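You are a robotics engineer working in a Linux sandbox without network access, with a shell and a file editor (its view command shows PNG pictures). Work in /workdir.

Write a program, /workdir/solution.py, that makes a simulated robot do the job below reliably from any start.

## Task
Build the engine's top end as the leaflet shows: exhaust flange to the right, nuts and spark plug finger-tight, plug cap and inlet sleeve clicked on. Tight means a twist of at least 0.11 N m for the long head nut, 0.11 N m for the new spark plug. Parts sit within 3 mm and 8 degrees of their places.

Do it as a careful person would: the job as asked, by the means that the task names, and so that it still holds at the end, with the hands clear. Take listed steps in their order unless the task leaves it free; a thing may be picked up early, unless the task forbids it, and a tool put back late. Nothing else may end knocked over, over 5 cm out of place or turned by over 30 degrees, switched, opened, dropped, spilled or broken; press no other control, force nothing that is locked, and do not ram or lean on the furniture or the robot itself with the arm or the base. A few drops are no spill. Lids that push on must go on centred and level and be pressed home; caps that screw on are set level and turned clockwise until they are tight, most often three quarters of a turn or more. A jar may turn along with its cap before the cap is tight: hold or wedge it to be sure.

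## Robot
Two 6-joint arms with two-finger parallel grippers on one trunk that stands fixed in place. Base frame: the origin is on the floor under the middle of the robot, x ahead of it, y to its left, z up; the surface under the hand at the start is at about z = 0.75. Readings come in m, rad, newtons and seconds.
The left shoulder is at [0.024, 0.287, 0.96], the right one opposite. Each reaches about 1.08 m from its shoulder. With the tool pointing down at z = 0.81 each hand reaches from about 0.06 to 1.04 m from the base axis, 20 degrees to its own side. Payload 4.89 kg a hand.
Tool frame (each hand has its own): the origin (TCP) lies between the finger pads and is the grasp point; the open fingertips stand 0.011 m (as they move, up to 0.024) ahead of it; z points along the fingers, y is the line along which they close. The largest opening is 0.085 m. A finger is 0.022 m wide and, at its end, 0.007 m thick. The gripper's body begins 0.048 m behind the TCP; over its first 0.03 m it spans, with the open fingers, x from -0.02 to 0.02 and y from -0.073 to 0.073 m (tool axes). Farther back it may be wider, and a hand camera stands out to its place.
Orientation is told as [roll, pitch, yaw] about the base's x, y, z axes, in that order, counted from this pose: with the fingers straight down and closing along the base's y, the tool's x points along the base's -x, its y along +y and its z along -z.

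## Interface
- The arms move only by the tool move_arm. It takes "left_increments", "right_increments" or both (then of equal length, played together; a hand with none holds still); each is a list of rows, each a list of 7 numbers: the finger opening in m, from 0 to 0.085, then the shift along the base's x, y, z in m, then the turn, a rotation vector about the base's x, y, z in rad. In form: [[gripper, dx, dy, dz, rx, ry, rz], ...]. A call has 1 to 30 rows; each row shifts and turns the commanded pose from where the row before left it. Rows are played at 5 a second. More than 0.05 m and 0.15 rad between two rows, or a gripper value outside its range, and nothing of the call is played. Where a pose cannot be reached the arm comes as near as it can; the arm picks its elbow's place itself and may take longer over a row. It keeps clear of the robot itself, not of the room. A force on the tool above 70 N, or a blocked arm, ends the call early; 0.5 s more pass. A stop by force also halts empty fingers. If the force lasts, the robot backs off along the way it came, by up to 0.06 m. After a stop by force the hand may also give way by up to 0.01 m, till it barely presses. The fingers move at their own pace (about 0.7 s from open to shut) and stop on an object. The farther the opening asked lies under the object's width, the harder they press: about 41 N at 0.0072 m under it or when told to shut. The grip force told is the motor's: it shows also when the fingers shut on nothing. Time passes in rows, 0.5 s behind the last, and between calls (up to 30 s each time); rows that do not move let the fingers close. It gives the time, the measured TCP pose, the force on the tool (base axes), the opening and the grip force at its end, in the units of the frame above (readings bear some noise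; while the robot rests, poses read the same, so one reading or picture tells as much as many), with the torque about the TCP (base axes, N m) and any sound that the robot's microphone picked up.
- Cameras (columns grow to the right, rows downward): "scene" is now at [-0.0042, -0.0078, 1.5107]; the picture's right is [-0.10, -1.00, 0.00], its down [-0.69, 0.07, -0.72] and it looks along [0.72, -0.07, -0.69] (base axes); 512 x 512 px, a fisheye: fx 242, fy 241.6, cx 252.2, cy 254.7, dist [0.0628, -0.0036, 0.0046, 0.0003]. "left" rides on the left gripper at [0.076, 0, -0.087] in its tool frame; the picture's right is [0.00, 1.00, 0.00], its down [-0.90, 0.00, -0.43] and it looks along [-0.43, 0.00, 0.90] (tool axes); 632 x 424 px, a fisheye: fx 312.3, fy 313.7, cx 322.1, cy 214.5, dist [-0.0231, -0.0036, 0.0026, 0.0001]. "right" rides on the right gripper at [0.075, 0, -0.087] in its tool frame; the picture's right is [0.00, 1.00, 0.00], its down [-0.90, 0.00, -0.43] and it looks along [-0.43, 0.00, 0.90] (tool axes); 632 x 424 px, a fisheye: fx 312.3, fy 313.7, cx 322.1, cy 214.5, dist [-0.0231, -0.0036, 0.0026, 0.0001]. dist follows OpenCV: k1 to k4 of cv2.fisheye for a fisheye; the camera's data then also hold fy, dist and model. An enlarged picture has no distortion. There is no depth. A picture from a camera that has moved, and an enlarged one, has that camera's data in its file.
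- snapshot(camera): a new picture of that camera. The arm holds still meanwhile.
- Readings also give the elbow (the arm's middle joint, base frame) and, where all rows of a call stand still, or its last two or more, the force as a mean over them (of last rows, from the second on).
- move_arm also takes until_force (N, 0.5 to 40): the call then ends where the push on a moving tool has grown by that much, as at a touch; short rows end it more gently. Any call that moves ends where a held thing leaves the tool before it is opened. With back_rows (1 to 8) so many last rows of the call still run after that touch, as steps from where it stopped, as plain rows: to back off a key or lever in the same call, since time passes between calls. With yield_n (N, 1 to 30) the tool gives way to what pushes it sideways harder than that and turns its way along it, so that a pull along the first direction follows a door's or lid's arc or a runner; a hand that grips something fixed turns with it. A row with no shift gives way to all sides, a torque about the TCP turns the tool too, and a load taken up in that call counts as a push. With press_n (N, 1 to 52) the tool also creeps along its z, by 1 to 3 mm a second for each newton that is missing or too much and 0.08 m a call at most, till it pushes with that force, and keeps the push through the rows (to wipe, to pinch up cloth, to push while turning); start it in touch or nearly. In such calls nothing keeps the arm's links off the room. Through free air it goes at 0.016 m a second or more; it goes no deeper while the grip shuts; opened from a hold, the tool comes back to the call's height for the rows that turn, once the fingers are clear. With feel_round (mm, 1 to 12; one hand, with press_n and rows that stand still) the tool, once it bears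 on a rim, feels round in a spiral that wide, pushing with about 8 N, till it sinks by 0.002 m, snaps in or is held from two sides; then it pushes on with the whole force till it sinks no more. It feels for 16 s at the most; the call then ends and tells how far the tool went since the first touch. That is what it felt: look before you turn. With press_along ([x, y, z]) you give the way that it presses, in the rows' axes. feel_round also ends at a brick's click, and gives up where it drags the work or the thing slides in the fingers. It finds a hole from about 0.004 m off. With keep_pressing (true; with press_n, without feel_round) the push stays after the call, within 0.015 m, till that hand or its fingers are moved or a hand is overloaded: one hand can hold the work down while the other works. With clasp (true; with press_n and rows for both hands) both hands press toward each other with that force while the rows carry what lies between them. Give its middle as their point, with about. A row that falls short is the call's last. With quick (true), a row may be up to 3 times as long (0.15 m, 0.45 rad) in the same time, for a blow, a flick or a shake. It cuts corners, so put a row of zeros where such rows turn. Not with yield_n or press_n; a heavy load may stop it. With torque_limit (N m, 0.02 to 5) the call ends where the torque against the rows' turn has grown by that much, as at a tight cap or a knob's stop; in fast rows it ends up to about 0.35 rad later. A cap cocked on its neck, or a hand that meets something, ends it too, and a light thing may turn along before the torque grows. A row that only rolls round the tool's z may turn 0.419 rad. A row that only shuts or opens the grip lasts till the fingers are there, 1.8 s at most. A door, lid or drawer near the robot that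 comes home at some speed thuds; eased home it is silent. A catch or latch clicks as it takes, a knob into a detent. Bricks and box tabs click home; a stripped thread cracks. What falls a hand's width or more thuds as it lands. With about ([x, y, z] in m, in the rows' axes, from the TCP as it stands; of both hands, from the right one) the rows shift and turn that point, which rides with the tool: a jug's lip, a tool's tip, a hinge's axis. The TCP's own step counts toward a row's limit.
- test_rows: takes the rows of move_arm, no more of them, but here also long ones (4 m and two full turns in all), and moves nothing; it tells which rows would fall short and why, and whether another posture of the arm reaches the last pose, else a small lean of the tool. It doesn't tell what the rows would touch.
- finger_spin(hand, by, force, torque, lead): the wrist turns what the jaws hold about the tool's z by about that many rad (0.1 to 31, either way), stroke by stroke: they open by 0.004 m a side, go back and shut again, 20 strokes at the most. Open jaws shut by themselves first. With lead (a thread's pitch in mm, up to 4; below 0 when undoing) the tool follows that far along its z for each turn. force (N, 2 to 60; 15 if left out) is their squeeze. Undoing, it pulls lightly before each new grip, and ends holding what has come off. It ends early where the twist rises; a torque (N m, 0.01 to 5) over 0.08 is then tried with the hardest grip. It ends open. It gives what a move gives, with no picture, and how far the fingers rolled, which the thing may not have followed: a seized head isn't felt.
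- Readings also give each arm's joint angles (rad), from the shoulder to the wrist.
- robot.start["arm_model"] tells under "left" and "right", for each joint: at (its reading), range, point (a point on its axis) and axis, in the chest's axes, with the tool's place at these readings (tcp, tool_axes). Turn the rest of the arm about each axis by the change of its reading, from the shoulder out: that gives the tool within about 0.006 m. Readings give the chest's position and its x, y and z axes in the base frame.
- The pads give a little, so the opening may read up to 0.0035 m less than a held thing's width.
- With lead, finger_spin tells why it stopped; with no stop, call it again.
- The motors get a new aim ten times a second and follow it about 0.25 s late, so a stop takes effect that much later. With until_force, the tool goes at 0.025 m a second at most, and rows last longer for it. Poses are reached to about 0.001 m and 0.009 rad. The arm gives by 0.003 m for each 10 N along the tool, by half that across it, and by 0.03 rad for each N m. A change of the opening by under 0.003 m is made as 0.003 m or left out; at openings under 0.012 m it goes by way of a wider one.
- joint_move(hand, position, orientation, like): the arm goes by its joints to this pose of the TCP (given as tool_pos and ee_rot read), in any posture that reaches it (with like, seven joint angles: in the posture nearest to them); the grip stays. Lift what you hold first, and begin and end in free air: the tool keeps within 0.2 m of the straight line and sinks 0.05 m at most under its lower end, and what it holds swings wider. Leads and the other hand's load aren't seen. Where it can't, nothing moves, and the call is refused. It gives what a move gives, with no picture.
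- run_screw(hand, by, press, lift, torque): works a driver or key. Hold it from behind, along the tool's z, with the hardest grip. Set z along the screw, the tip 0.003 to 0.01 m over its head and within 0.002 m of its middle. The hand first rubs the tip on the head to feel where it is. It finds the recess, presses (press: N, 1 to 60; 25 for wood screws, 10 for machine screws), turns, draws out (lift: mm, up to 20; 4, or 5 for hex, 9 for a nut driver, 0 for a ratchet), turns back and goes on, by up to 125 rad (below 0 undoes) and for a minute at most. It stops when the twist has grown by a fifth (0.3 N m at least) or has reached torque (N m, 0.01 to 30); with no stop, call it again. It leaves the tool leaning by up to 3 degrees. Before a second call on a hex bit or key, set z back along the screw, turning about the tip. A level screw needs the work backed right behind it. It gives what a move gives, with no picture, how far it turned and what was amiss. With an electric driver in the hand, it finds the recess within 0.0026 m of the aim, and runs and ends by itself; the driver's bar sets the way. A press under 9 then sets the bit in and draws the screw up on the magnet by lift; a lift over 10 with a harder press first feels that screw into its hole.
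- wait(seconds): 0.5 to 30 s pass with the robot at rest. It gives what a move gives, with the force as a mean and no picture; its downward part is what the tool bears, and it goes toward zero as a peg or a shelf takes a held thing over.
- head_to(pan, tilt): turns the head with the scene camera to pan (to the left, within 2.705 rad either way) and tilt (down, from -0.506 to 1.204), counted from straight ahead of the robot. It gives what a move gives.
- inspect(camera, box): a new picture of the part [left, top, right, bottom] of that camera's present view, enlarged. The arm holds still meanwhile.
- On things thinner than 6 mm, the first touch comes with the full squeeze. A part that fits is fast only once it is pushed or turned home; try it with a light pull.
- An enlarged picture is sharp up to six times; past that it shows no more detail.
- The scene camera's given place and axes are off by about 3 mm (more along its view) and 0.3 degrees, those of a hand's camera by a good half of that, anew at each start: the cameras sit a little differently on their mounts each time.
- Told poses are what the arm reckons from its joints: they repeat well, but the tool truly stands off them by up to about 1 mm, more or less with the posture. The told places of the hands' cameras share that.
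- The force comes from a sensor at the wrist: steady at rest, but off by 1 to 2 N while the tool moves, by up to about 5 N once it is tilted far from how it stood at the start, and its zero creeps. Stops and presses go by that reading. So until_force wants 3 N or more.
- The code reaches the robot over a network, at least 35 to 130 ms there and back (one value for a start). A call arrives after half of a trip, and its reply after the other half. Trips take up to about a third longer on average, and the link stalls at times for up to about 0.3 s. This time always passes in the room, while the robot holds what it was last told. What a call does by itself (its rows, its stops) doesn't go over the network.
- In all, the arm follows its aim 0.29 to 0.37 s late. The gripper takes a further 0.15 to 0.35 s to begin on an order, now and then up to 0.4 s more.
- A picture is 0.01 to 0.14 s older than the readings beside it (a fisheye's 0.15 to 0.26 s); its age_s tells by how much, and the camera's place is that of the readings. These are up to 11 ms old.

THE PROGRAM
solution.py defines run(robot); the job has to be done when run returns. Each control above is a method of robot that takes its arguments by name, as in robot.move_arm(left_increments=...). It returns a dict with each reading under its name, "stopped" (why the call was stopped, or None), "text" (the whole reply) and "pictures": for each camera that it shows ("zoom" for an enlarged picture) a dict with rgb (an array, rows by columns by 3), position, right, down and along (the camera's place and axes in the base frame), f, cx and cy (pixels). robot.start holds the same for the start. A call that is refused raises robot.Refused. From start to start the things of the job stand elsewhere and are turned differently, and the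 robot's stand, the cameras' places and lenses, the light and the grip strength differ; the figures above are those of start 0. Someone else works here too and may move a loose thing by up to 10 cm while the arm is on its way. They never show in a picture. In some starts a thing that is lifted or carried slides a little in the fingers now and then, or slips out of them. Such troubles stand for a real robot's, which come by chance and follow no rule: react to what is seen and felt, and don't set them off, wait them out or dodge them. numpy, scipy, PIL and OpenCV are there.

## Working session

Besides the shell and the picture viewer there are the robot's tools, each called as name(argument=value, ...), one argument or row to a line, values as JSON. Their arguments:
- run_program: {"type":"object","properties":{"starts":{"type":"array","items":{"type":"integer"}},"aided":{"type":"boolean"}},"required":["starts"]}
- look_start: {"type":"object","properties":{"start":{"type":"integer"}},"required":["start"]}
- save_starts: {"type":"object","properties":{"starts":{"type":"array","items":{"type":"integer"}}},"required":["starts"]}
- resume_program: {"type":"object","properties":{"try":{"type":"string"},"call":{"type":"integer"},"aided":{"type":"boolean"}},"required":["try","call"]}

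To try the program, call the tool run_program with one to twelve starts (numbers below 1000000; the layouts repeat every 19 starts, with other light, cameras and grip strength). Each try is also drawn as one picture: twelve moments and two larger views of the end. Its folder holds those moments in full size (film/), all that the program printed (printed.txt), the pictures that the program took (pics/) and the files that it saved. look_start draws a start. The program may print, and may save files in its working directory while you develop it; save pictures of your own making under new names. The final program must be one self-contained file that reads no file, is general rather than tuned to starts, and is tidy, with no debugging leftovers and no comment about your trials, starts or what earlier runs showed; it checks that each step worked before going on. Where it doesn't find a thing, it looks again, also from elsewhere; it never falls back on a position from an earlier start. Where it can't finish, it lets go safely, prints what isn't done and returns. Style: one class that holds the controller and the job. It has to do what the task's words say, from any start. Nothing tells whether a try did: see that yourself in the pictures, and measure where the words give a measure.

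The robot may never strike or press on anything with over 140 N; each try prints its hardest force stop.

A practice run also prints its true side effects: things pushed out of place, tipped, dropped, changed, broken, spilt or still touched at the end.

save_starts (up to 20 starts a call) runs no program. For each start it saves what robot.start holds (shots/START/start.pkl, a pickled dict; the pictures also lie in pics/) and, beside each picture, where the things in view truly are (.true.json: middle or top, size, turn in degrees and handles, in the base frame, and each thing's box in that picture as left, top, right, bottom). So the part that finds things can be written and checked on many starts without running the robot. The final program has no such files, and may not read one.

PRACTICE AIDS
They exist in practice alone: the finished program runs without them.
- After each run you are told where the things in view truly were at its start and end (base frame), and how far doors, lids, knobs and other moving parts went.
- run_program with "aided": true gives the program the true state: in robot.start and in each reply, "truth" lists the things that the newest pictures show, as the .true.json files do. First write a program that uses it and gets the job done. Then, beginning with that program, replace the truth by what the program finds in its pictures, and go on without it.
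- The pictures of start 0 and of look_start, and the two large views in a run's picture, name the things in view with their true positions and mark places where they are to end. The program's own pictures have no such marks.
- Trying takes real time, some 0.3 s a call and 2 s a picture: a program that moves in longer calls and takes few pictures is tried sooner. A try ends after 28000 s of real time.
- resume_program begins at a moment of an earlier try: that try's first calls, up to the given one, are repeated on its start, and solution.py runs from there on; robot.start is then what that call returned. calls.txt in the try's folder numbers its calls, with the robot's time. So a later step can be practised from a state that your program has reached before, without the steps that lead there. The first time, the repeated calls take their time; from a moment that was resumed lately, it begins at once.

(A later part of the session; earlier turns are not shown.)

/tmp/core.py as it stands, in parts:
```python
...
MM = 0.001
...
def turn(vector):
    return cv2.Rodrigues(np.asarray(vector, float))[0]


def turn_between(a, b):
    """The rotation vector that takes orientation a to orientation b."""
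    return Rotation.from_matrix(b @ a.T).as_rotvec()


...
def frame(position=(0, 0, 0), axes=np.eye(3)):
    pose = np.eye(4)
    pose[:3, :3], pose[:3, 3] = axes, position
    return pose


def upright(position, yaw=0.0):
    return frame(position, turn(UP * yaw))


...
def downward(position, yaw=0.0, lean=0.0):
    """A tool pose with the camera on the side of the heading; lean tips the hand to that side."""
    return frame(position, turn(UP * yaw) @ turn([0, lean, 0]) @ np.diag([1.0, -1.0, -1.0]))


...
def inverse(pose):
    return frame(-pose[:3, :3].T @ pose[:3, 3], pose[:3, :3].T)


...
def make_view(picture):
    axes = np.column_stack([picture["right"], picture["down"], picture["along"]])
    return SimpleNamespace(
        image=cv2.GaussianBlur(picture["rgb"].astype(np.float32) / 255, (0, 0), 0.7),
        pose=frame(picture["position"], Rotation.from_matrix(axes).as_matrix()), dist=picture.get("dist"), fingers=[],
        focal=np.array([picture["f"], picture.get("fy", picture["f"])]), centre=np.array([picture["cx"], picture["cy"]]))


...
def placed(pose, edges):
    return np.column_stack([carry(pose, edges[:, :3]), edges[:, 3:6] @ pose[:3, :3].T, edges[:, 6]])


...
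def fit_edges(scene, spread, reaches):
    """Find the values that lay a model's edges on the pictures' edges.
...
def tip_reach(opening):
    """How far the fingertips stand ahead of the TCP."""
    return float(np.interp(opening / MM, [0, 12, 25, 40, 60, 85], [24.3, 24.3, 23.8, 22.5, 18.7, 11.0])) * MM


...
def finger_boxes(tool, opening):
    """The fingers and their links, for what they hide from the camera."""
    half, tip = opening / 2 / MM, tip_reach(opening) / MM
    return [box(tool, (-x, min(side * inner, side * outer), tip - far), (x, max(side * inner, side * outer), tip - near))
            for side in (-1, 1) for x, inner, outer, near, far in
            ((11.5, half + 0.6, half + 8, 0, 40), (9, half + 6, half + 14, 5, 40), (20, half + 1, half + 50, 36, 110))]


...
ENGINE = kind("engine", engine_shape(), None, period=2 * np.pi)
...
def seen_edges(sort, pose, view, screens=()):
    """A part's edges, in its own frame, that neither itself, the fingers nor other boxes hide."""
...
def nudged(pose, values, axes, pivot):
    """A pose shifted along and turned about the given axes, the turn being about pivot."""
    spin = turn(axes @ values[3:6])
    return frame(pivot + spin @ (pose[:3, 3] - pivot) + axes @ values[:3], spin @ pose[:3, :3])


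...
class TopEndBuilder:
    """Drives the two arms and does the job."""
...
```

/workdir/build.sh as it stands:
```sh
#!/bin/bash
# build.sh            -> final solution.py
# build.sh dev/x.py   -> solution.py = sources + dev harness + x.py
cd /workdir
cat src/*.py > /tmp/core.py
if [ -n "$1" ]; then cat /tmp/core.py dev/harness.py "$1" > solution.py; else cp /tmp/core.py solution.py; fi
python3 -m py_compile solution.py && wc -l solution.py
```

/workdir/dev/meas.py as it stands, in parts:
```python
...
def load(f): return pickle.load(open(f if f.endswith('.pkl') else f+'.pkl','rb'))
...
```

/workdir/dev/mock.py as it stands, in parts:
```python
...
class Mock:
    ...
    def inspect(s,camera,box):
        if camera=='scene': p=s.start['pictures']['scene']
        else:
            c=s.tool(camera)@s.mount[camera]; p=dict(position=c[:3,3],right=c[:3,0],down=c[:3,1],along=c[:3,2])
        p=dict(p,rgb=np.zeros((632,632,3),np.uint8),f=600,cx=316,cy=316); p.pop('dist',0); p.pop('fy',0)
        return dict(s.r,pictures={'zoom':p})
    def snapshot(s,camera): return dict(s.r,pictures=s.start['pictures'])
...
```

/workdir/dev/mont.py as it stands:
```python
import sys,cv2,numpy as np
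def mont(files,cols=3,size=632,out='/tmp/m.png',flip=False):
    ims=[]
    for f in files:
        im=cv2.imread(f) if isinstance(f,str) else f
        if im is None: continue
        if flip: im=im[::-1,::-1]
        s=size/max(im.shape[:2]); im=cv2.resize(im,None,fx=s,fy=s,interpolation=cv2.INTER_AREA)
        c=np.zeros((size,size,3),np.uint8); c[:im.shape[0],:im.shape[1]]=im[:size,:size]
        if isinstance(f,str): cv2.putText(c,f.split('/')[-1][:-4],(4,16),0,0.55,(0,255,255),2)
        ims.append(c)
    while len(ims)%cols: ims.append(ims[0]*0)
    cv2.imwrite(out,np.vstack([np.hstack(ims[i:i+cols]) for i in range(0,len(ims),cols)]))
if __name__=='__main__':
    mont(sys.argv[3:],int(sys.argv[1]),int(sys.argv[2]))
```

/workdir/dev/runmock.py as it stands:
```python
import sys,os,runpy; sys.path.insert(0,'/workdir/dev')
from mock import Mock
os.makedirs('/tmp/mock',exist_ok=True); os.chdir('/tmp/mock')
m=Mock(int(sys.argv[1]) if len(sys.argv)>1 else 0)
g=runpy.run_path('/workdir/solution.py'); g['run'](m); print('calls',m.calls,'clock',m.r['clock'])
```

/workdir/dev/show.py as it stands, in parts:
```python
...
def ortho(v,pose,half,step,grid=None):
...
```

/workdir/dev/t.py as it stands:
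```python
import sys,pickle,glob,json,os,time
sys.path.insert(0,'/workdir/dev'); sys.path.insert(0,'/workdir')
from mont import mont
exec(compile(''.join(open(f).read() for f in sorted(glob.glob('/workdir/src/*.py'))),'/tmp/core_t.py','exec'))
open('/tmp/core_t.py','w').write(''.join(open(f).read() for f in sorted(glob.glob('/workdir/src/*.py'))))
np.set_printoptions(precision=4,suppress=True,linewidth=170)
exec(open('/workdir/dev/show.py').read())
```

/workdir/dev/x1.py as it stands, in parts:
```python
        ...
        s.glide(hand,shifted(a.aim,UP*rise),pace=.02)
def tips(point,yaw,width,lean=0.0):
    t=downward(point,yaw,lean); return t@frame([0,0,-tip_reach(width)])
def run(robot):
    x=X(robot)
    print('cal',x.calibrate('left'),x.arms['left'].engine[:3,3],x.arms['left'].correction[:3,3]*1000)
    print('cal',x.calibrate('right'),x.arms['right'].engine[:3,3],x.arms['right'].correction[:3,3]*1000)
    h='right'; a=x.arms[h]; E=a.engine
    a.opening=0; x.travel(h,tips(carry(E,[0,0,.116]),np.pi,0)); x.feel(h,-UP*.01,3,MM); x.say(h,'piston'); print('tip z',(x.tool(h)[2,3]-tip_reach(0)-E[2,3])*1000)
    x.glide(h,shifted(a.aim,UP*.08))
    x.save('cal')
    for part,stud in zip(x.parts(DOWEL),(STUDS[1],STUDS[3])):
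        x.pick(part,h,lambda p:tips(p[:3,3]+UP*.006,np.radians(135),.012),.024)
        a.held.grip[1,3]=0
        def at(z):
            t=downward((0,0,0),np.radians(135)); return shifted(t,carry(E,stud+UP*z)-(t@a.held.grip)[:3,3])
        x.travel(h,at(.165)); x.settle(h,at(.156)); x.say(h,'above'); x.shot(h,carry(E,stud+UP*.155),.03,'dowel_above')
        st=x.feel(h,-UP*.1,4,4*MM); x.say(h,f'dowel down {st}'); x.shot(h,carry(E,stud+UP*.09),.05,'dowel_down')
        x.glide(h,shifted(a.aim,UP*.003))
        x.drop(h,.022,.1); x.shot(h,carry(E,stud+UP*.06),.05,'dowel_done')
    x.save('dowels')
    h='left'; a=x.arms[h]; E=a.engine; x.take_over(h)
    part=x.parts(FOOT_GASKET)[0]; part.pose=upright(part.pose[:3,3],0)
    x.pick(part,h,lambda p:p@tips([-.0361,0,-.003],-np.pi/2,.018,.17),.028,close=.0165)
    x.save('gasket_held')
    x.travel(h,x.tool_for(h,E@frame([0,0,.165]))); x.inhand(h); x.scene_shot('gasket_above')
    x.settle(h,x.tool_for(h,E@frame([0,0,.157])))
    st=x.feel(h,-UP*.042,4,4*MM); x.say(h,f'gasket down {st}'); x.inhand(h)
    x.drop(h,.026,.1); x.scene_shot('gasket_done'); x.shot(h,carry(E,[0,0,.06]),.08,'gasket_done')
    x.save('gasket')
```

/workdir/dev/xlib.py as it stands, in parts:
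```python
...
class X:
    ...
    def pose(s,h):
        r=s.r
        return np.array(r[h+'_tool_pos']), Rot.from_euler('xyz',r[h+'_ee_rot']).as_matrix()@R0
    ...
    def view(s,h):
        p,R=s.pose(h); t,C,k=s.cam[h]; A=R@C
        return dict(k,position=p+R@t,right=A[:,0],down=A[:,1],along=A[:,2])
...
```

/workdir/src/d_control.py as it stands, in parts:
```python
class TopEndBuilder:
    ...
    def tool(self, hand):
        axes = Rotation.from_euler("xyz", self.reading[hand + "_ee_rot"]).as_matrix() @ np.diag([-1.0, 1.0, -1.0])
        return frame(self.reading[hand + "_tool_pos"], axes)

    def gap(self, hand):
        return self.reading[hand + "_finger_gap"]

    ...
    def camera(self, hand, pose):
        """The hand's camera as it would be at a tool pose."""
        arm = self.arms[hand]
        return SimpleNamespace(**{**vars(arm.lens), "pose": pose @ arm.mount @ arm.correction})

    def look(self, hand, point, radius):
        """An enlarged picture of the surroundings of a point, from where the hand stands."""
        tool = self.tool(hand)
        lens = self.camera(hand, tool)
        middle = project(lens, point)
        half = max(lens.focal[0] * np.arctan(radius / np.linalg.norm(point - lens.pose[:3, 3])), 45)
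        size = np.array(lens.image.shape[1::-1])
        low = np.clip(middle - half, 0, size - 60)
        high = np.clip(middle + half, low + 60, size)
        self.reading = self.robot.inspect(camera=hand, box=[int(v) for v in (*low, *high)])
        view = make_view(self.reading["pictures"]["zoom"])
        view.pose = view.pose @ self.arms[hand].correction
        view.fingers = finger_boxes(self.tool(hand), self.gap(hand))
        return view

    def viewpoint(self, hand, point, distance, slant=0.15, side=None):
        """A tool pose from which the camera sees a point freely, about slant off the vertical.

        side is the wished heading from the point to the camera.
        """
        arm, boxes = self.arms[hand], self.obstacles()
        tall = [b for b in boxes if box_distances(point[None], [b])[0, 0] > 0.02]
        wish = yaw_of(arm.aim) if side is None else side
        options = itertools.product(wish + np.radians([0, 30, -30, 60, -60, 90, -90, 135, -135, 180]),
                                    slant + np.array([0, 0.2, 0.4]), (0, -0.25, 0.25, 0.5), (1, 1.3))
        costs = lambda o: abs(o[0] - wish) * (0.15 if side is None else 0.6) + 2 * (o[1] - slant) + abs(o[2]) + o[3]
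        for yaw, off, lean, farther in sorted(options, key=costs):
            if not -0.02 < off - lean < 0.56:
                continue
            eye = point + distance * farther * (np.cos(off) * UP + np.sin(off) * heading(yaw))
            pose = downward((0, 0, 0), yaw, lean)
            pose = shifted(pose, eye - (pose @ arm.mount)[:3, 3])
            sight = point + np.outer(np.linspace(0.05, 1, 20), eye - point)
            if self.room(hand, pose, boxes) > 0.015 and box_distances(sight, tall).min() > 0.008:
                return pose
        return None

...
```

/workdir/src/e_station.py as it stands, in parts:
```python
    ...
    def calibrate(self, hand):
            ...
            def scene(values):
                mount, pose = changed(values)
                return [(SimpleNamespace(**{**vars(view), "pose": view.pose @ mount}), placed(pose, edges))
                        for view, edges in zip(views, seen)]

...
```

run_program(
  starts=[0],
)

```text
start 0: the program crashed; ended at 9 s after 3 calls; force stops 0; side effects: none; picture: runs/008_start0/film.png
truly, at the start (base frame, m): green foot gasket middle [0.805, 0.265, 0.763], turned -90.0 degrees; cylinder barrel middle [0.687, 0.119, 0.785], turned -142.0 degrees; copper head gasket middle [0.682, 0.265, 0.763], turned -90.0 degrees; cylinder head middle [0.855, 0.105, 0.765], turned 160.0 degrees; hollow dowel middle [0.664, -0.312, 0.758], turned -89.0 degrees; hollow dowel middle [0.685, -0.345, 0.758], turned 71.0 degrees; head washer middle [0.743, -0.218, 0.763], turned -90.0 degrees; head washer middle [0.651, -0.218, 0.763], turned -90.0 degrees; head washer middle [0.697, -0.218, 0.763], turned -90.0 degrees; head washer middle [0.789, -0.218, 0.763], turned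 -90.0 degrees; long head nut middle [0.622, -0.158, 0.756], turned 84.0 degrees; long head nut middle [0.646, -0.271, 0.756], turned 130.0 degrees; long head nut middle [0.85, -0.34, 0.756], turned 0.0 degrees; long head nut middle [0.819, -0.275, 0.756], turned 53.0 degrees; new spark plug middle [0.683, -0.541, 0.76], turned -117.0 degrees; red plug cap middle [0.788, -0.367, 0.76], turned -49.0 degrees
truly, at the end (base frame, m): green foot gasket middle [0.805, 0.265, 0.763], turned -90.0 degrees; cylinder barrel middle [0.687, 0.119, 0.785], turned -142.0 degrees; copper head gasket middle [0.682, 0.265, 0.763], turned -90.0 degrees; cylinder head middle [0.855, 0.105, 0.765], turned 160.0 degrees; hollow dowel middle [0.664, -0.312, 0.758], turned -89.0 degrees; hollow dowel middle [0.685, -0.345, 0.758], turned 71.0 degrees; head washer middle [0.743, -0.218, 0.763], turned -90.0 degrees; head washer middle [0.651, -0.218, 0.763], turned -90.0 degrees; head washer middle [0.697, -0.218, 0.763], turned -90.0 degrees; head washer middle [0.789, -0.218, 0.763], turned -90.0 degrees; long head nut middle [0.622, -0.158, 0.756], turned 84.0 degrees; long head nut middle [0.646, -0.271, 0.756], turned 130.0 degrees; long head nut middle [0.85, -0.34, 0.756], turned 0.0 degrees; long head nut middle [0.819, -0.275, 0.756], turned 53.0 degrees; new spark plug middle [0.683, -0.541, 0.76], turned -117.0 degrees; red plug cap middle [0.788, -0.367, 0.76], turned -49.0 degrees
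Traceback (most recent call last):
  File "solution.py", line 831, in run
    print('cal',x.calibrate('left'),x.arms['left'].engine[:3,3],x.arms['left'].correction[:3,3]*1000)
                ~~~~~~~~~~~^^^^^^^^
  File "solution.py", line 724, in calibrate
    views.append(self.look(hand, aim, 0.125))
                 ~~~~~~~~~^^^^^^^^^^^^^^^^^^
  File "solution.py", line 676, in look
    view.fingers = finger_boxes(self.tool(hand), self.gap(hand))
                                ~~~~~~~~~^^^^^^
  File "solution.py", line 480, in tool
    axes = Rotation.from_euler("xyz", self.reading[hand + "_ee_rot"]).as_matrix() @ np.diag([-1.0, 1.0, -1.0])
                                      ~~~~~~~~~~~~^^^^^^^^^^^^^^^^^^
KeyError: 'left_ee_rot'
```

```bash
cd /workdir && python3 - <<'E'
p='/workdir/src/d_control.py'; s=open(p).read()
a=s.index('        self.reading = self.robot.inspect'); b=s.index('    def viewpoint')
s=s[:a]+'''        view = make_view(self.robot.inspect(camera=hand, box=[int(v) for v in (*low, *high)])["pictures"]["zoom"])
        told = frame(view.pose[:3, 3], (tool @ arm.mount)[:3, :3])
        view.lens, view.tool = told @ arm.correction, told @ inverse(arm.mount)
        view.pose = view.lens @ inverse(told) @ view.pose
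        view.fingers = finger_boxes(view.tool, self.gap(hand))
        return view

'''+s[b:]
s=s.replace('''        tool = self.tool(hand)
        lens = self.camera(hand, tool)''','''        arm, tool = self.arms[hand], self.tool(hand)
        lens = self.camera(hand, tool)''')
open(p,'w').write(s)
p='/workdir/src/e_station.py'; s=open(p).read()
s=s.replace('"pose": view.pose @ mount}','"pose": view.lens @ mount @ inverse(view.lens) @ view.pose}')
open(p,'w').write(s)
p='/workdir/dev/mock.py'; s=open(p).read()
s=s.replace("return dict(s.r,pictures={'zoom':p})","return dict(pictures={'zoom':p})")
open(p,'w').write(s)
E
./build.sh dev/x1.py && time python3 dev/runmock.py 2>&1 | grep -B3 FAIL
```

```text
856 solution.py
 152.4 lifted: rel [ -5.6 330.2  73. ] miss [0. 0. 0.] F [0. 0. 0.] M [0. 0. 0.] gap 16.5 grip 0.2 
  inhand q 0.0 shift [0. 0. 0.] turn [ 0.  0. -0.]
STATE gasket_held 152.39999999999995
TRAVEL FAIL room -10.8 ball arm3 box 3 at [208. 980. 375.] half [ 242.  520. 1125.] -> room 12.3 ball ('load', array([ 26., -63.,  16.,   1.])) box 10 at [ 32. -32.  77.] half [ 4.  4. 76.]
real	0m5.586s
user	0m5.449s
sys	0m0.198s
```

```bash
cd /workdir && python3 - <<'E'
p='/workdir/dev/x1.py'; s=open(p).read()
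s=s.replace("""def tips(point,yaw,width,lean=0.0):
    t=downward(point,yaw,lean); return t@frame([0,0,-tip_reach(width)])""","""def tips(point,yaw,width,lean=0.0,side=0.0):
    t=downward(point,yaw,lean)@frame((0,0,0),turn([side,0,0])); return t@frame([0,0,-tip_reach(width)])""")
s=s.replace("p@tips([-.0361,0,-.003],-np.pi/2,.018,.17)","p@tips([-.0361,0,-.004],-np.pi/2,.018,0,-.11)")
open(p,'w').write(s)
E
./build.sh dev/x1.py && time python3 dev/runmock.py 2>&1 | tail -12
```

```text
856 solution.py
  File "/workdir/solution.py", line 850, in run
    x.pick(part,h,lambda p:p@tips([-.0361,0,-.004],-np.pi/2,.018,0,-.11),.028,close=.0165)
    ~~~~~~^^^^^^^^^^^^^^^^^^^^^^^^^^^^^^^^^^^^^^^^^^^^^^^^^^^^^^^^^^^^^^^^^^^^^^^^^^^^^^^^
  File "/workdir/solution.py", line 807, in pick
    s.travel(hand,shifted(grip(part.pose),UP*hover))
    ~~~~~~~~^^^^^^^^^^^^^^^^^^^^^^^^^^^^^^^^^^^^^^^^
  File "/workdir/solution.py", line 794, in travel
    try: super().travel(hand,goal)
         ~~~~~~~~~~~~~~^^^^^^^^^^^
  File "/workdir/solution.py", line 622, in travel
    raise Setback(f"no clear way for the {hand} hand")
<run_path>.Setback: no clear way for the left hand
real	0m6.553s
user	0m6.548s
sys	0m0.150s
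```

```bash
cd /workdir && sed -i 's/,.018,0,-.11)/,.018,0,.11)/' dev/x1.py && ./build.sh dev/x1.py && time python3 dev/runmock.py 2>&1 | tail -4
```

```text
856 solution.py
  inhand q 0.0 shift [0. 0. 0.] turn [ 0.  0. -0.]
 165.3 released: rel [-38.7   0.  134.9] miss [0. 0. 0.] F [0. 0. 0.] M [0. 0. 0.] gap 26.0 grip 0.2 
STATE gasket 167.59999999999997
calls 62 clock 167.59999999999997
real	0m5.403s
user	0m5.411s
sys	0m0.151s
```

run_program(
  starts=[0],
)

```text
start 0: the program ran to its end; ended at 207 s after 108 calls; force stops 0; side effects: none; picture: runs/009_start0/film.png
truly, at the start (base frame, m): green foot gasket middle [0.805, 0.265, 0.763], turned -90.0 degrees; cylinder barrel middle [0.687, 0.119, 0.785], turned -142.0 degrees; copper head gasket middle [0.682, 0.265, 0.763], turned -90.0 degrees; cylinder head middle [0.855, 0.105, 0.765], turned 160.0 degrees; hollow dowel middle [0.664, -0.312, 0.758], turned -89.0 degrees; hollow dowel middle [0.685, -0.345, 0.758], turned 71.0 degrees; head washer middle [0.743, -0.218, 0.763], turned -90.0 degrees; head washer middle [0.651, -0.218, 0.763], turned -90.0 degrees; head washer middle [0.697, -0.218, 0.763], turned -90.0 degrees; head washer middle [0.789, -0.218, 0.763], turned -90.0 degrees; long head nut middle [0.622, -0.158, 0.756], turned 84.0 degrees; long head nut middle [0.646, -0.271, 0.756], turned 130.0 degrees; long head nut middle [0.85, -0.34, 0.756], turned 0.0 degrees; long head nut middle [0.819, -0.275, 0.756], turned 53.0 degrees; new spark plug middle [0.683, -0.541, 0.76], turned -117.0 degrees; red plug cap middle [0.788, -0.367, 0.76], turned -49.0 degrees
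truly, at the end (base frame, m): green foot gasket middle [0.775, -0.071, 0.799], turned -90.0 degrees; cylinder barrel middle [0.687, 0.119, 0.785], turned -142.0 degrees; copper head gasket middle [0.682, 0.265, 0.763], turned -90.0 degrees; cylinder head middle [0.855, 0.105, 0.765], turned 160.0 degrees; hollow dowel middle [0.743, -0.038, 0.806], turned -76.0 degrees; hollow dowel middle [0.778, 0.075, 0.756], turned 6.0 degrees; head washer middle [0.743, -0.218, 0.763], turned -90.0 degrees; head washer middle [0.651, -0.218, 0.763], turned -90.0 degrees; head washer middle [0.697, -0.218, 0.763], turned -90.0 degrees; head washer middle [0.789, -0.218, 0.763], turned -90.0 degrees; long head nut middle [0.622, -0.158, 0.756], turned 84.0 degrees; long head nut middle [0.646, -0.271, 0.756], turned 130.0 degrees; long head nut middle [0.85, -0.34, 0.756], turned 0.0 degrees; long head nut middle [0.819, -0.275, 0.756], turned 53.0 degrees; new spark plug middle [0.683, -0.541, 0.76], turned -117.0 degrees; red plug cap middle [0.788, -0.367, 0.76], turned -49.0 degrees
d; the commanded pose now lies on the row's line, as far along as the tool got
 116.3 released: rel [-32.7  32.6 107.9] miss [-0.2  0.1 -0.1] F [ 0.2 -0.1 -0.1] M [0.02 0.03 0.03] gap 22.4 grip 0.1 
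hollow dowel q 0.6 [ 0.6861 -0.3446  0.75  ]
hollow dowel q2 0.62 [ 0.686  -0.3446  0.749 ]
 126.8 hover: rel [ -88.5 -275.2   41.5] miss [0.  0.1 0.2] F [ 0.2  0.7 -0.3] M [-0.08  0.03  0.02] gap 22.4 grip 0.0 
 129.3 down False: rel [ -89.2 -275.1   30.3] miss [-0.7  0.2  1. ] F [0.3 0.  0. ] M [0.   0.05 0.01] gap 22.4 grip 0.0 
 131.3 closed: rel [ -89.2 -275.1   30.3] miss [-0.7  0.2  1. ] F [0.2 0.  0.1] M [0.   0.03 0.  ] gap 11.6 grip 40.9 
 133.3 lifted: rel [ -89.1 -275.    69.7] miss [-0.6  0.3  0.4] F [ 0.3  0.  -0.9] M [0.02 0.05 0.  ] gap 11.6 grip 40.6 
  inhand q 0.65 shift [-0.2671  0.3699  0.8872] turn [-0.0071  0.0072 -0.0001]
 145.7 above: rel [ 31.7 -32.2 188.3] miss [-0.  -0.4 -0.3] F [ 0.1  0.2 -0.2] M [-0.03 -0.01  0.  ] gap 11.6 grip 40.9 
 147.2 dowel down True: rel [ 31.2 -32.4 183.4] miss [0. 0. 0.] F [ 0.8 -0.1  1.4] M [0.05 0.08 0.04] gap 11.6 grip 40.8 stopped in row 4 (right hand): the force on the tool changed by as much as was asked; the commanded pose now lies on the row's line, as far along as the tool got
 151.4 released: rel [ 31.4 -32.3 185.9] miss [ 0.2  0.1 -0.5] F [0.1 0.  0.2] M [0.02 0.01 0.04] gap 22.4 grip 0.1 
STATE dowels 153.9
green foot gasket q 0.99 [0.804  0.2656 0.7622]
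green foot gasket q2 0.91 [0.804  0.2655 0.7619]
 181.7 hover: rel [ -8.8 335.1  43.9] miss [0.4 0.3 0. ] F [-0.4 -0.9  0.3] M [ 0.13 -0.05  0.01] gap 28.0 grip 0.2 
 184.2 down False: rel [ -8.8 335.   32.1] miss [0.4 0.2 0.2] F [-0.4 -0.4  0.4] M [ 0.07 -0.06  0.01] gap 28.0 grip 0.1 
 185.9 closed: rel [ -8.8 335.   32.1] miss [0.4 0.2 0.2] F [-0.2 -0.1  0.5] M [ 0.03 -0.02  0.  ] gap 17.6 grip 1.8 
 187.9 lifted: rel [ -9.1 335.   71.5] miss [ 0.1  0.2 -0.4] F [ 0.1 -1.  -0.2] M [0.16 0.01 0.01] gap 17.6 grip 2.3 
  inhand q 0.92 shift [-0.0265  0.9164 -0.1798] turn [ 0.0024 -0.0009 -0.0004]
STATE gasket_held 187.9
  inhand q 0.96 shift [-0.0889  1.1297 -0.1533] turn [ 0.0018 -0.0037 -0.    ]
 201.0 gasket down False: rel [-38.5  -0.4 135.2] miss [ 0.1 -0.5  0. ] F [-0.7 -0.6  0.4] M [ 0.1  -0.09  0.01] gap 17.6 grip 2.3 
  inhand q 0.78 shift [-0.207   0.9891 -0.1165] turn [-0.0024  0.     -0.001 ]
 204.2 released: rel [-38.5  -0.4 135.3] miss [ 0.1 -0.5  0.1] F [-0.5 -0.8  0.4] M [ 0.13 -0.07  0.01] gap 26.4 grip 0.1 
STATE gasket 206.7
```

```bash
cd /workdir/runs/009_start0 && head -24 printed.txt | cut -c1-220; ls; python3 ../../dev/mont.py 4 480 00[2-4]*.png 005*.png 009*.png 010*.png 011*.png 012*.png 0{15,17,19}*.png
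```

```text
cal 0.773727536201477 [ 0.7742 -0.0694  0.75  ] [-0.2002  2.5606 -1.2783]
cal 0.8121147751808167 [ 0.7742 -0.069   0.7514] [1.0422 1.573  2.0081]
  74.8 piston: rel [  0.    0.6 134. ] miss [0. 0. 0.] F [0.5 0.  0.7] M [0.02 0.05 0.01] gap 0.0 grip 30.9 stopped in row 10 (right hand): the force on the tool changed by as much as was asked; the commanded pose now li
tip z 108.31049164070538
STATE cal 76.4
hollow dowel q 0.45 [ 0.6642 -0.3107  0.75  ]
hollow dowel q2 0.58 [ 0.6638 -0.3109  0.7497]
  88.1 hover: rel [-110.8 -242.    42.6] miss [-0.1 -0.4  0.6] F [0.  0.  0.1] M [0.02 0.   0.03] gap 24.0 grip 0.1 
  90.6 down False: rel [-110.7 -241.9   30.2] miss [-0.  -0.3  0.2] F [ 0.1  0.  -0.3] M [0.   0.03 0.01] gap 24.0 grip 0.1 
  92.4 closed: rel [-110.7 -241.8   30.2] miss [-0.  -0.2  0.2] F [ 0.3 -0.4  0. ] M [0.06 0.05 0.01] gap 11.6 grip 41.0 
  94.3 lifted: rel [-110.6 -242.2   70.5] miss [ 0.1 -0.6  0.5] F [ 0.4  0.3 -0.7] M [-0.03  0.05 -0.01] gap 11.6 grip 40.9 
  inhand q 0.71 shift [-0.8715  0.582   0.7111] turn [-0.01    0.0132 -0.0001]
 106.6 above: rel [-32.2  33.  188.4] miss [0.5 0.2 0.5] F [ 0.1  0.3 -0.2] M [-0.02  0.    0.01] gap 11.6 grip 40.9 
 112.0 dowel down True: rel [-32.5  32.5 105. ] miss [0. 0. 0.] F [-0.6  0.   1.6] M [ 0.   -0.03  0.02] gap 11.6 grip 40.6 stopped in row 23 (right hand): the force on the tool changed by as much as was asked; the comma
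 116.3 released: rel [-32.7  32.6 107.9] miss [-0.2  0.1 -0.1] F [ 0.2 -0.1 -0.1] M [0.02 0.03 0.03] gap 22.4 grip 0.1 
hollow dowel q 0.6 [ 0.6861 -0.3446  0.75  ]
hollow dowel q2 0.62 [ 0.686  -0.3446  0.749 ]
 126.8 hover: rel [ -88.5 -275.2   41.5] miss [0.  0.1 0.2] F [ 0.2  0.7 -0.3] M [-0.08  0.03  0.02] gap 22.4 grip 0.0 
 129.3 down False: rel [ -89.2 -275.1   30.3] miss [-0.7  0.2  1. ] F [0.3 0.  0. ] M [0.   0.05 0.01] gap 22.4 grip 0.0 
 131.3 closed: rel [ -89.2 -275.1   30.3] miss [-0.7  0.2  1. ] F [0.2 0.  0.1] M [0.   0.03 0.  ] gap 11.6 grip 40.9 
 133.3 lifted: rel [ -89.1 -275.    69.7] miss [-0.6  0.3  0.4] F [ 0.3  0.  -0.9] M [0.02 0.05 0.  ] gap 11.6 grip 40.6 
  inhand q 0.65 shift [-0.2671  0.3699  0.8872] turn [-0.0071  0.0072 -0.0001]
 145.7 above: rel [ 31.7 -32.2 188.3] miss [-0.  -0.4 -0.3] F [ 0.1  0.2 -0.2] M [-0.03 -0.01  0.  ] gap 11.6 grip 40.9 
 147.2 dowel down True: rel [ 31.2 -32.4 183.4] miss [0. 0. 0.] F [ 0.8 -0.1  1.4] M [0.05 0.08 0.04] gap 11.6 grip 40.8 stopped in row 4 (right hand): the force on the tool changed by as much as was asked; the commanded
001_m.png
002_m2.png
003_inhand.png
003_inhand.vw
003_inhand_fit.png
004_dowel_above.png
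004_dowel_above.vw
005_dowel_down.png
005_dowel_down.vw
006_dowel_done.png
006_dowel_done.vw
007_m.png
008_m2.png
009_inhand.png
009_inhand.vw
009_inhand_fit.png
010_dowel_above.png
010_dowel_above.vw
011_dowel_down.png
011_dowel_down.vw
012_dowel_done.png
012_dowel_done.vw
013_m.png
014_m2.png
015_inhand.png
015_inhand.vw
015_inhand_fit.png
016_inhand.png
016_inhand.vw
016_inhand_fit.png
017_gasket_above.png
017_gasket_above.vw
018_inhand.png
018_inhand.vw
018_inhand_fit.png
019_gasket_done.png
019_gasket_done.vw
020_gasket_done.png
020_gasket_done.vw
cal.state
calls.txt
dowels.state
film
film.png
gasket.state
gasket_held.state
pics
printed.txt
solution.py
```

View /tmp/m.png

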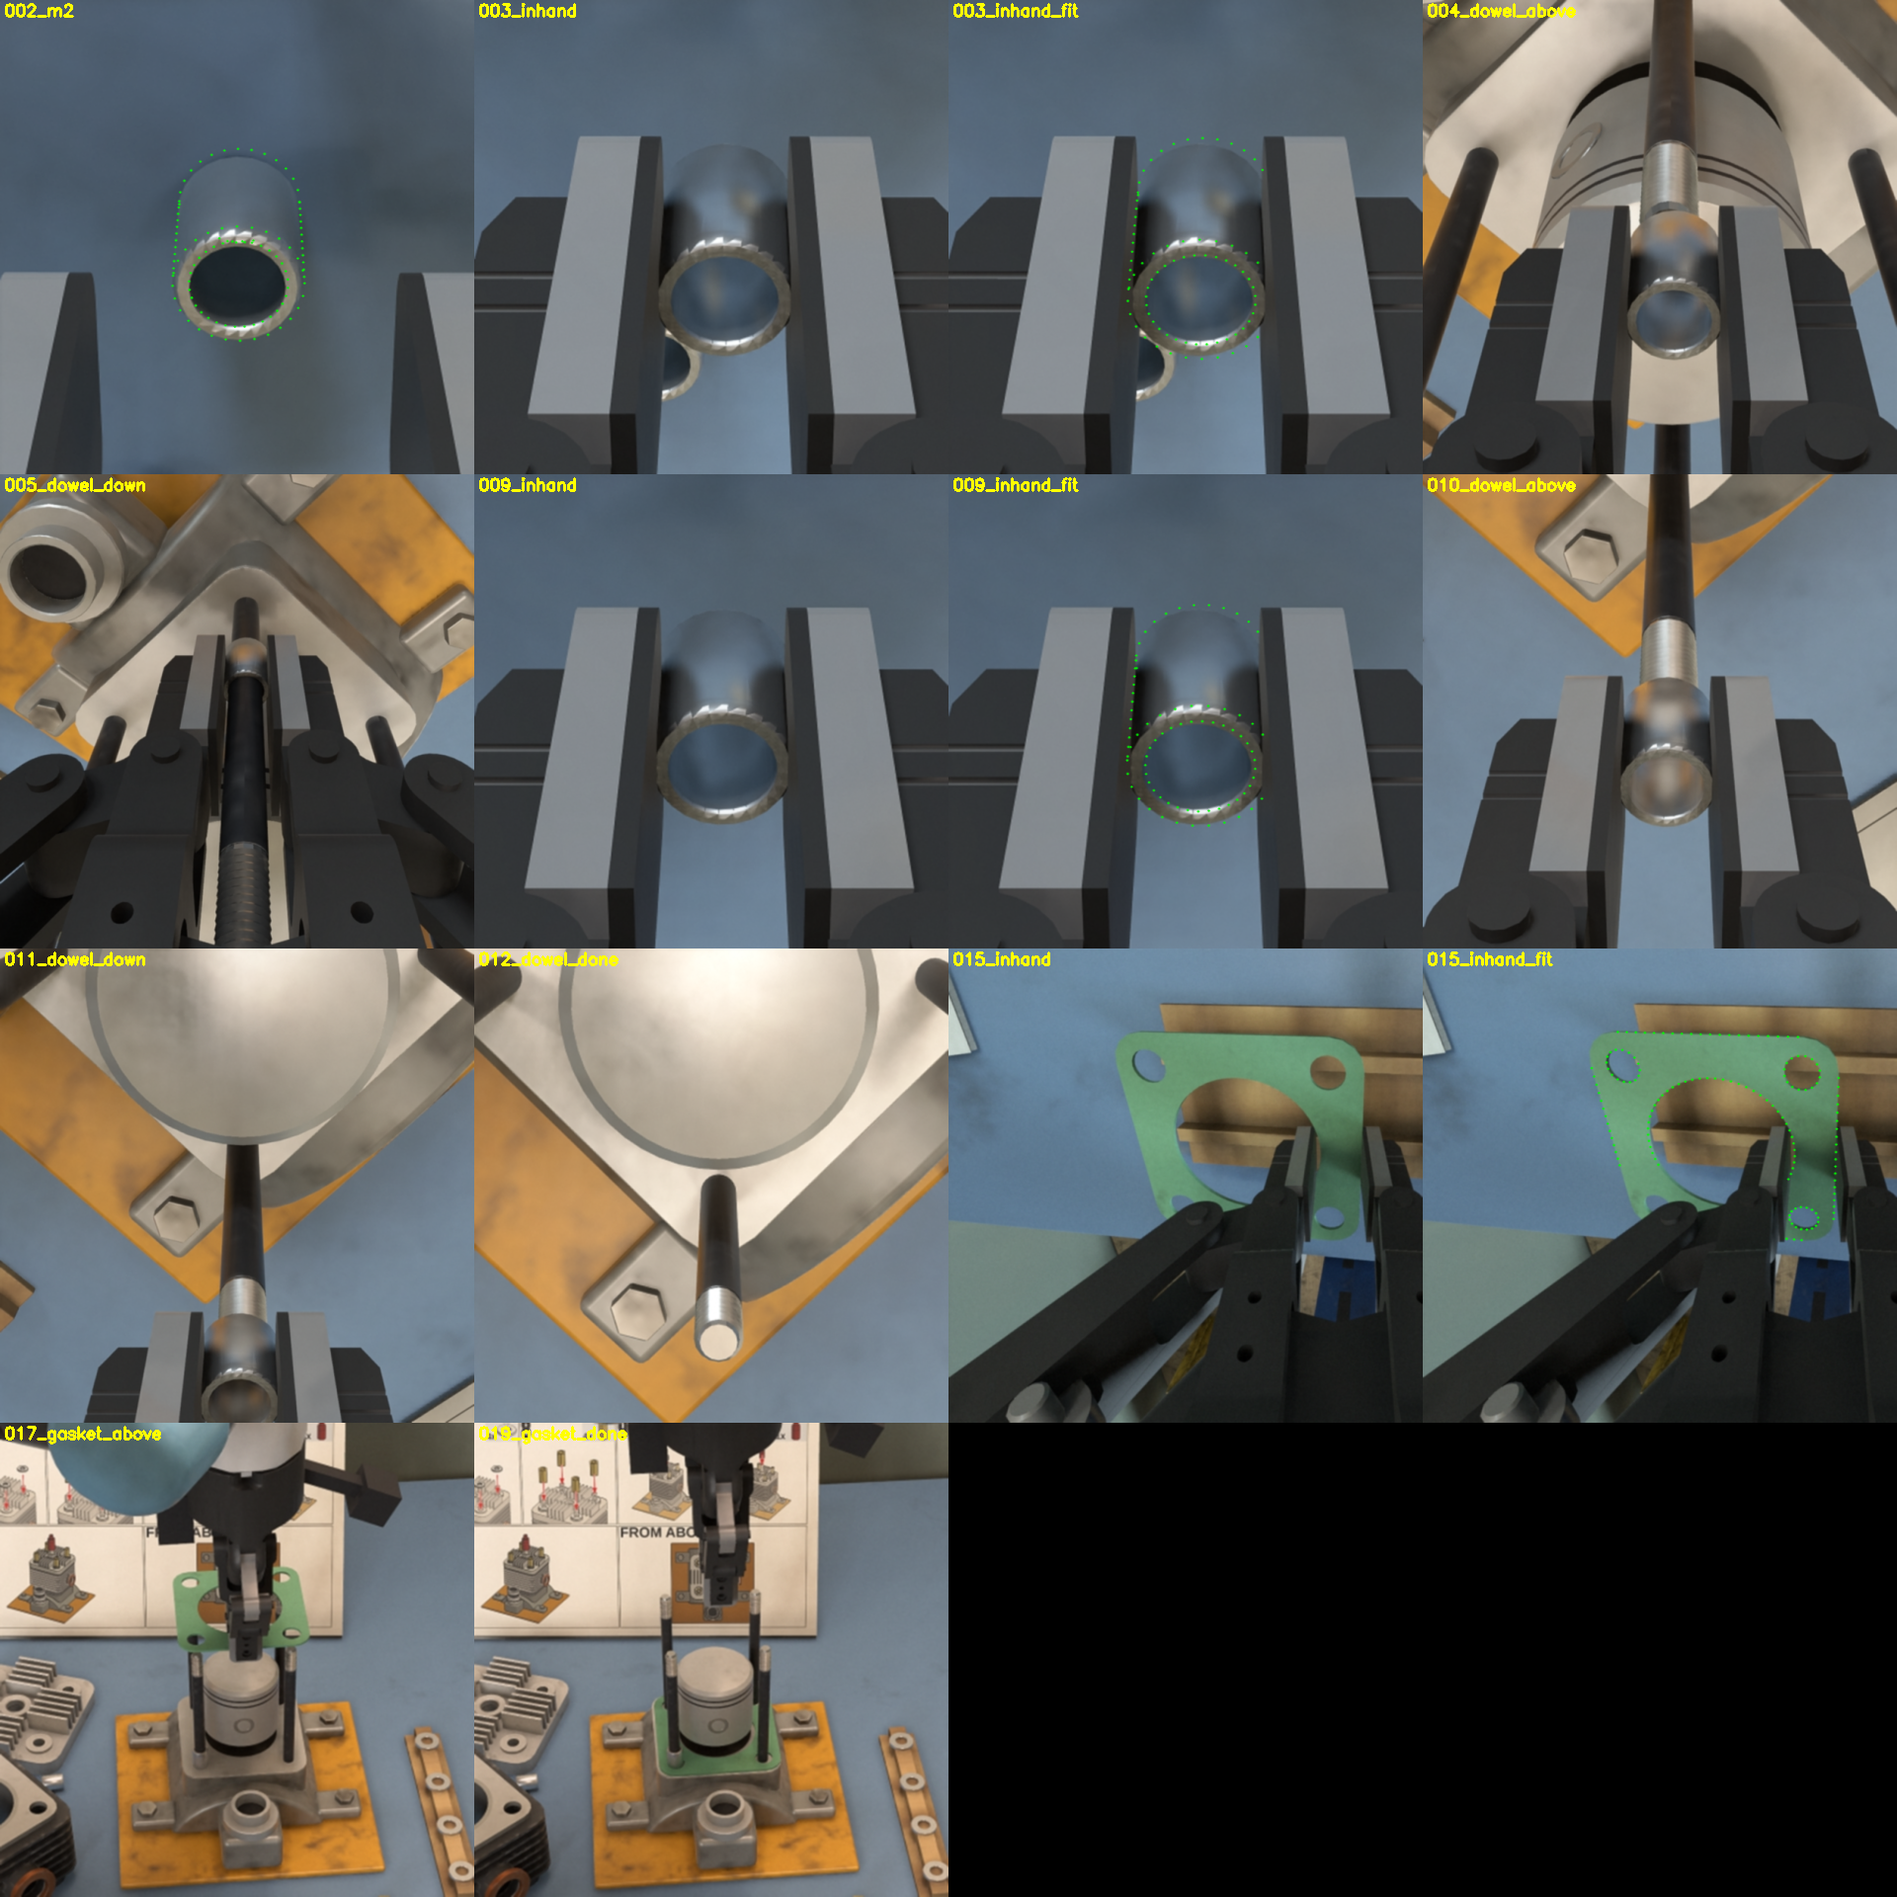

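```bash
cd /workdir/dev && cat > c2.py <<'E'
from t import *
os.chdir('/workdir')
d0=pickle.load(open('shots/0/start.pkl','rb')); b=TopEndBuilder(SimpleNamespace(start=d0))
def get(f,hand):
    pic=pickle.load(open(f'runs/004_start0/{f}.pkl','rb')); v=make_view(pic); tool=frame(*pic['tool']); a=b.arms[hand]
    v.lens=frame(v.pose[:3,3],(tool@a.mount)[:3,:3]); v.tool=v.lens@inverse(a.mount); return v
def cor(v,C): return SimpleNamespace(**{**vars(v),'pose':v.lens@C@inverse(v.lens)@v.pose})
def cal(views,zs):
    engine=upright([.7745,-.0693,.75]); C=frame()
    for reaches in ((8,5,3,2),(3,2,1.5,1,.7,.5,.5)):
        seen=[seen_edges(ENGINE,engine,v) for v in views]
        if reaches[0]>3: seen=[e[e[:,2]<.005] for e in seen]
        ch=lambda x:(C@frame(x[:3],turn(x[3:6])),nudged(engine,x[6:],np.eye(3),engine[:3,3]))
        def scene(x):
            m,p=ch(x); return [(cor(v,m),placed(p,e)) for v,e in zip(views,seen)]
        x,q=fit_edges(scene,[.002]*3+[.004]*3+[.005,.005,zs,.001,.001,.01],np.array(reaches)*MM); C,engine=ch(x)
    print(q,C[:3,3]*1000,turn_between(np.eye(3),C[:3,:3])*1000,engine[:3,3],turn_between(np.eye(3),engine[:3,:3])*1000); return C
if __name__=='__main__':
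    V=[get(f'e{k}','right') for k in range(11)]
    cal(V,.005); C=cal(V,1e-7)
    CL=cal([get(f'le{k}','left') for k in range(4)],1e-7)
    pickle.dump({'right':C,'left':CL},open('/tmp/cal0b.pkl','wb'))
    ims=[]
    for f in('f0','f12','f25','f40'):
        v=cor(get(f,'right'),C)
        P=v.tool@frame([.011,0,.005],np.array([[0,0,1],[0,-1,0],[1,0,0.]]))
        ims.append(ortho(v,P,.03,.0001,.005))
    mont(ims,2,800)
E
python3 c2.py; grep -n "" ../runs/009_start0/calls.txt | sed -n '1,40p' | cut -c1-150
```

```text
0.7005669474601746 [0.8953 1.5096 1.8312] [1.8687 4.6277 0.8547] [ 0.7743 -0.0691  0.7514] [ 0.3843  0.2121 -3.0238]
0.6651628613471985 [0.7157 0.9492 3.0373] [ 1.7434  6.0467 -1.296 ] [ 0.7743 -0.0691  0.75  ] [ 0.0832  0.3897 -0.2429]
0.754017174243927 [-0.2461  2.4902 -0.9868] [ 3.5842  0.6628 -3.5002] [ 0.7745 -0.0695  0.75  ] [ 0.1966 -0.0503 -0.5002]
1:1 2.4 s move_arm
2:2 9.2 s move_arm
3:3 9.3 s inspect
4:4 13.9 s move_arm
5:5 14.0 s inspect
6:6 18.6 s move_arm
7:7 18.6 s inspect
8:8 23.3 s move_arm
9:9 23.4 s inspect
10:10 30.2 s move_arm
11:11 31.4 s move_arm
12:12 31.5 s inspect
13:13 33.4 s move_arm
14:14 33.5 s inspect
15:15 38.5 s move_arm
16:16 45.1 s move_arm
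17:17 45.2 s inspect
18:18 49.8 s move_arm
19:19 49.9 s inspect
20:20 54.5 s move_arm
21:21 54.6 s inspect
22:22 59.2 s move_arm
23:23 59.2 s inspect
24:24 66.1 s move_arm
25:25 67.2 s move_arm
26:26 67.3 s inspect
27:27 69.3 s move_arm
28:28 69.4 s inspect
29:29 72.1 s move_arm
30:30 74.8 s move_arm
31:31 76.4 s move_arm
32:32 79.6 s move_arm
33:33 79.8 s inspect
34:34 82.6 s move_arm
35:35 82.7 s inspect
36:36 84.1 s move_arm
37:37 85.4 s move_arm
38:38 86.8 s move_arm
39:39 88.1 s move_arm
40:40 89.5 s move_arm
```

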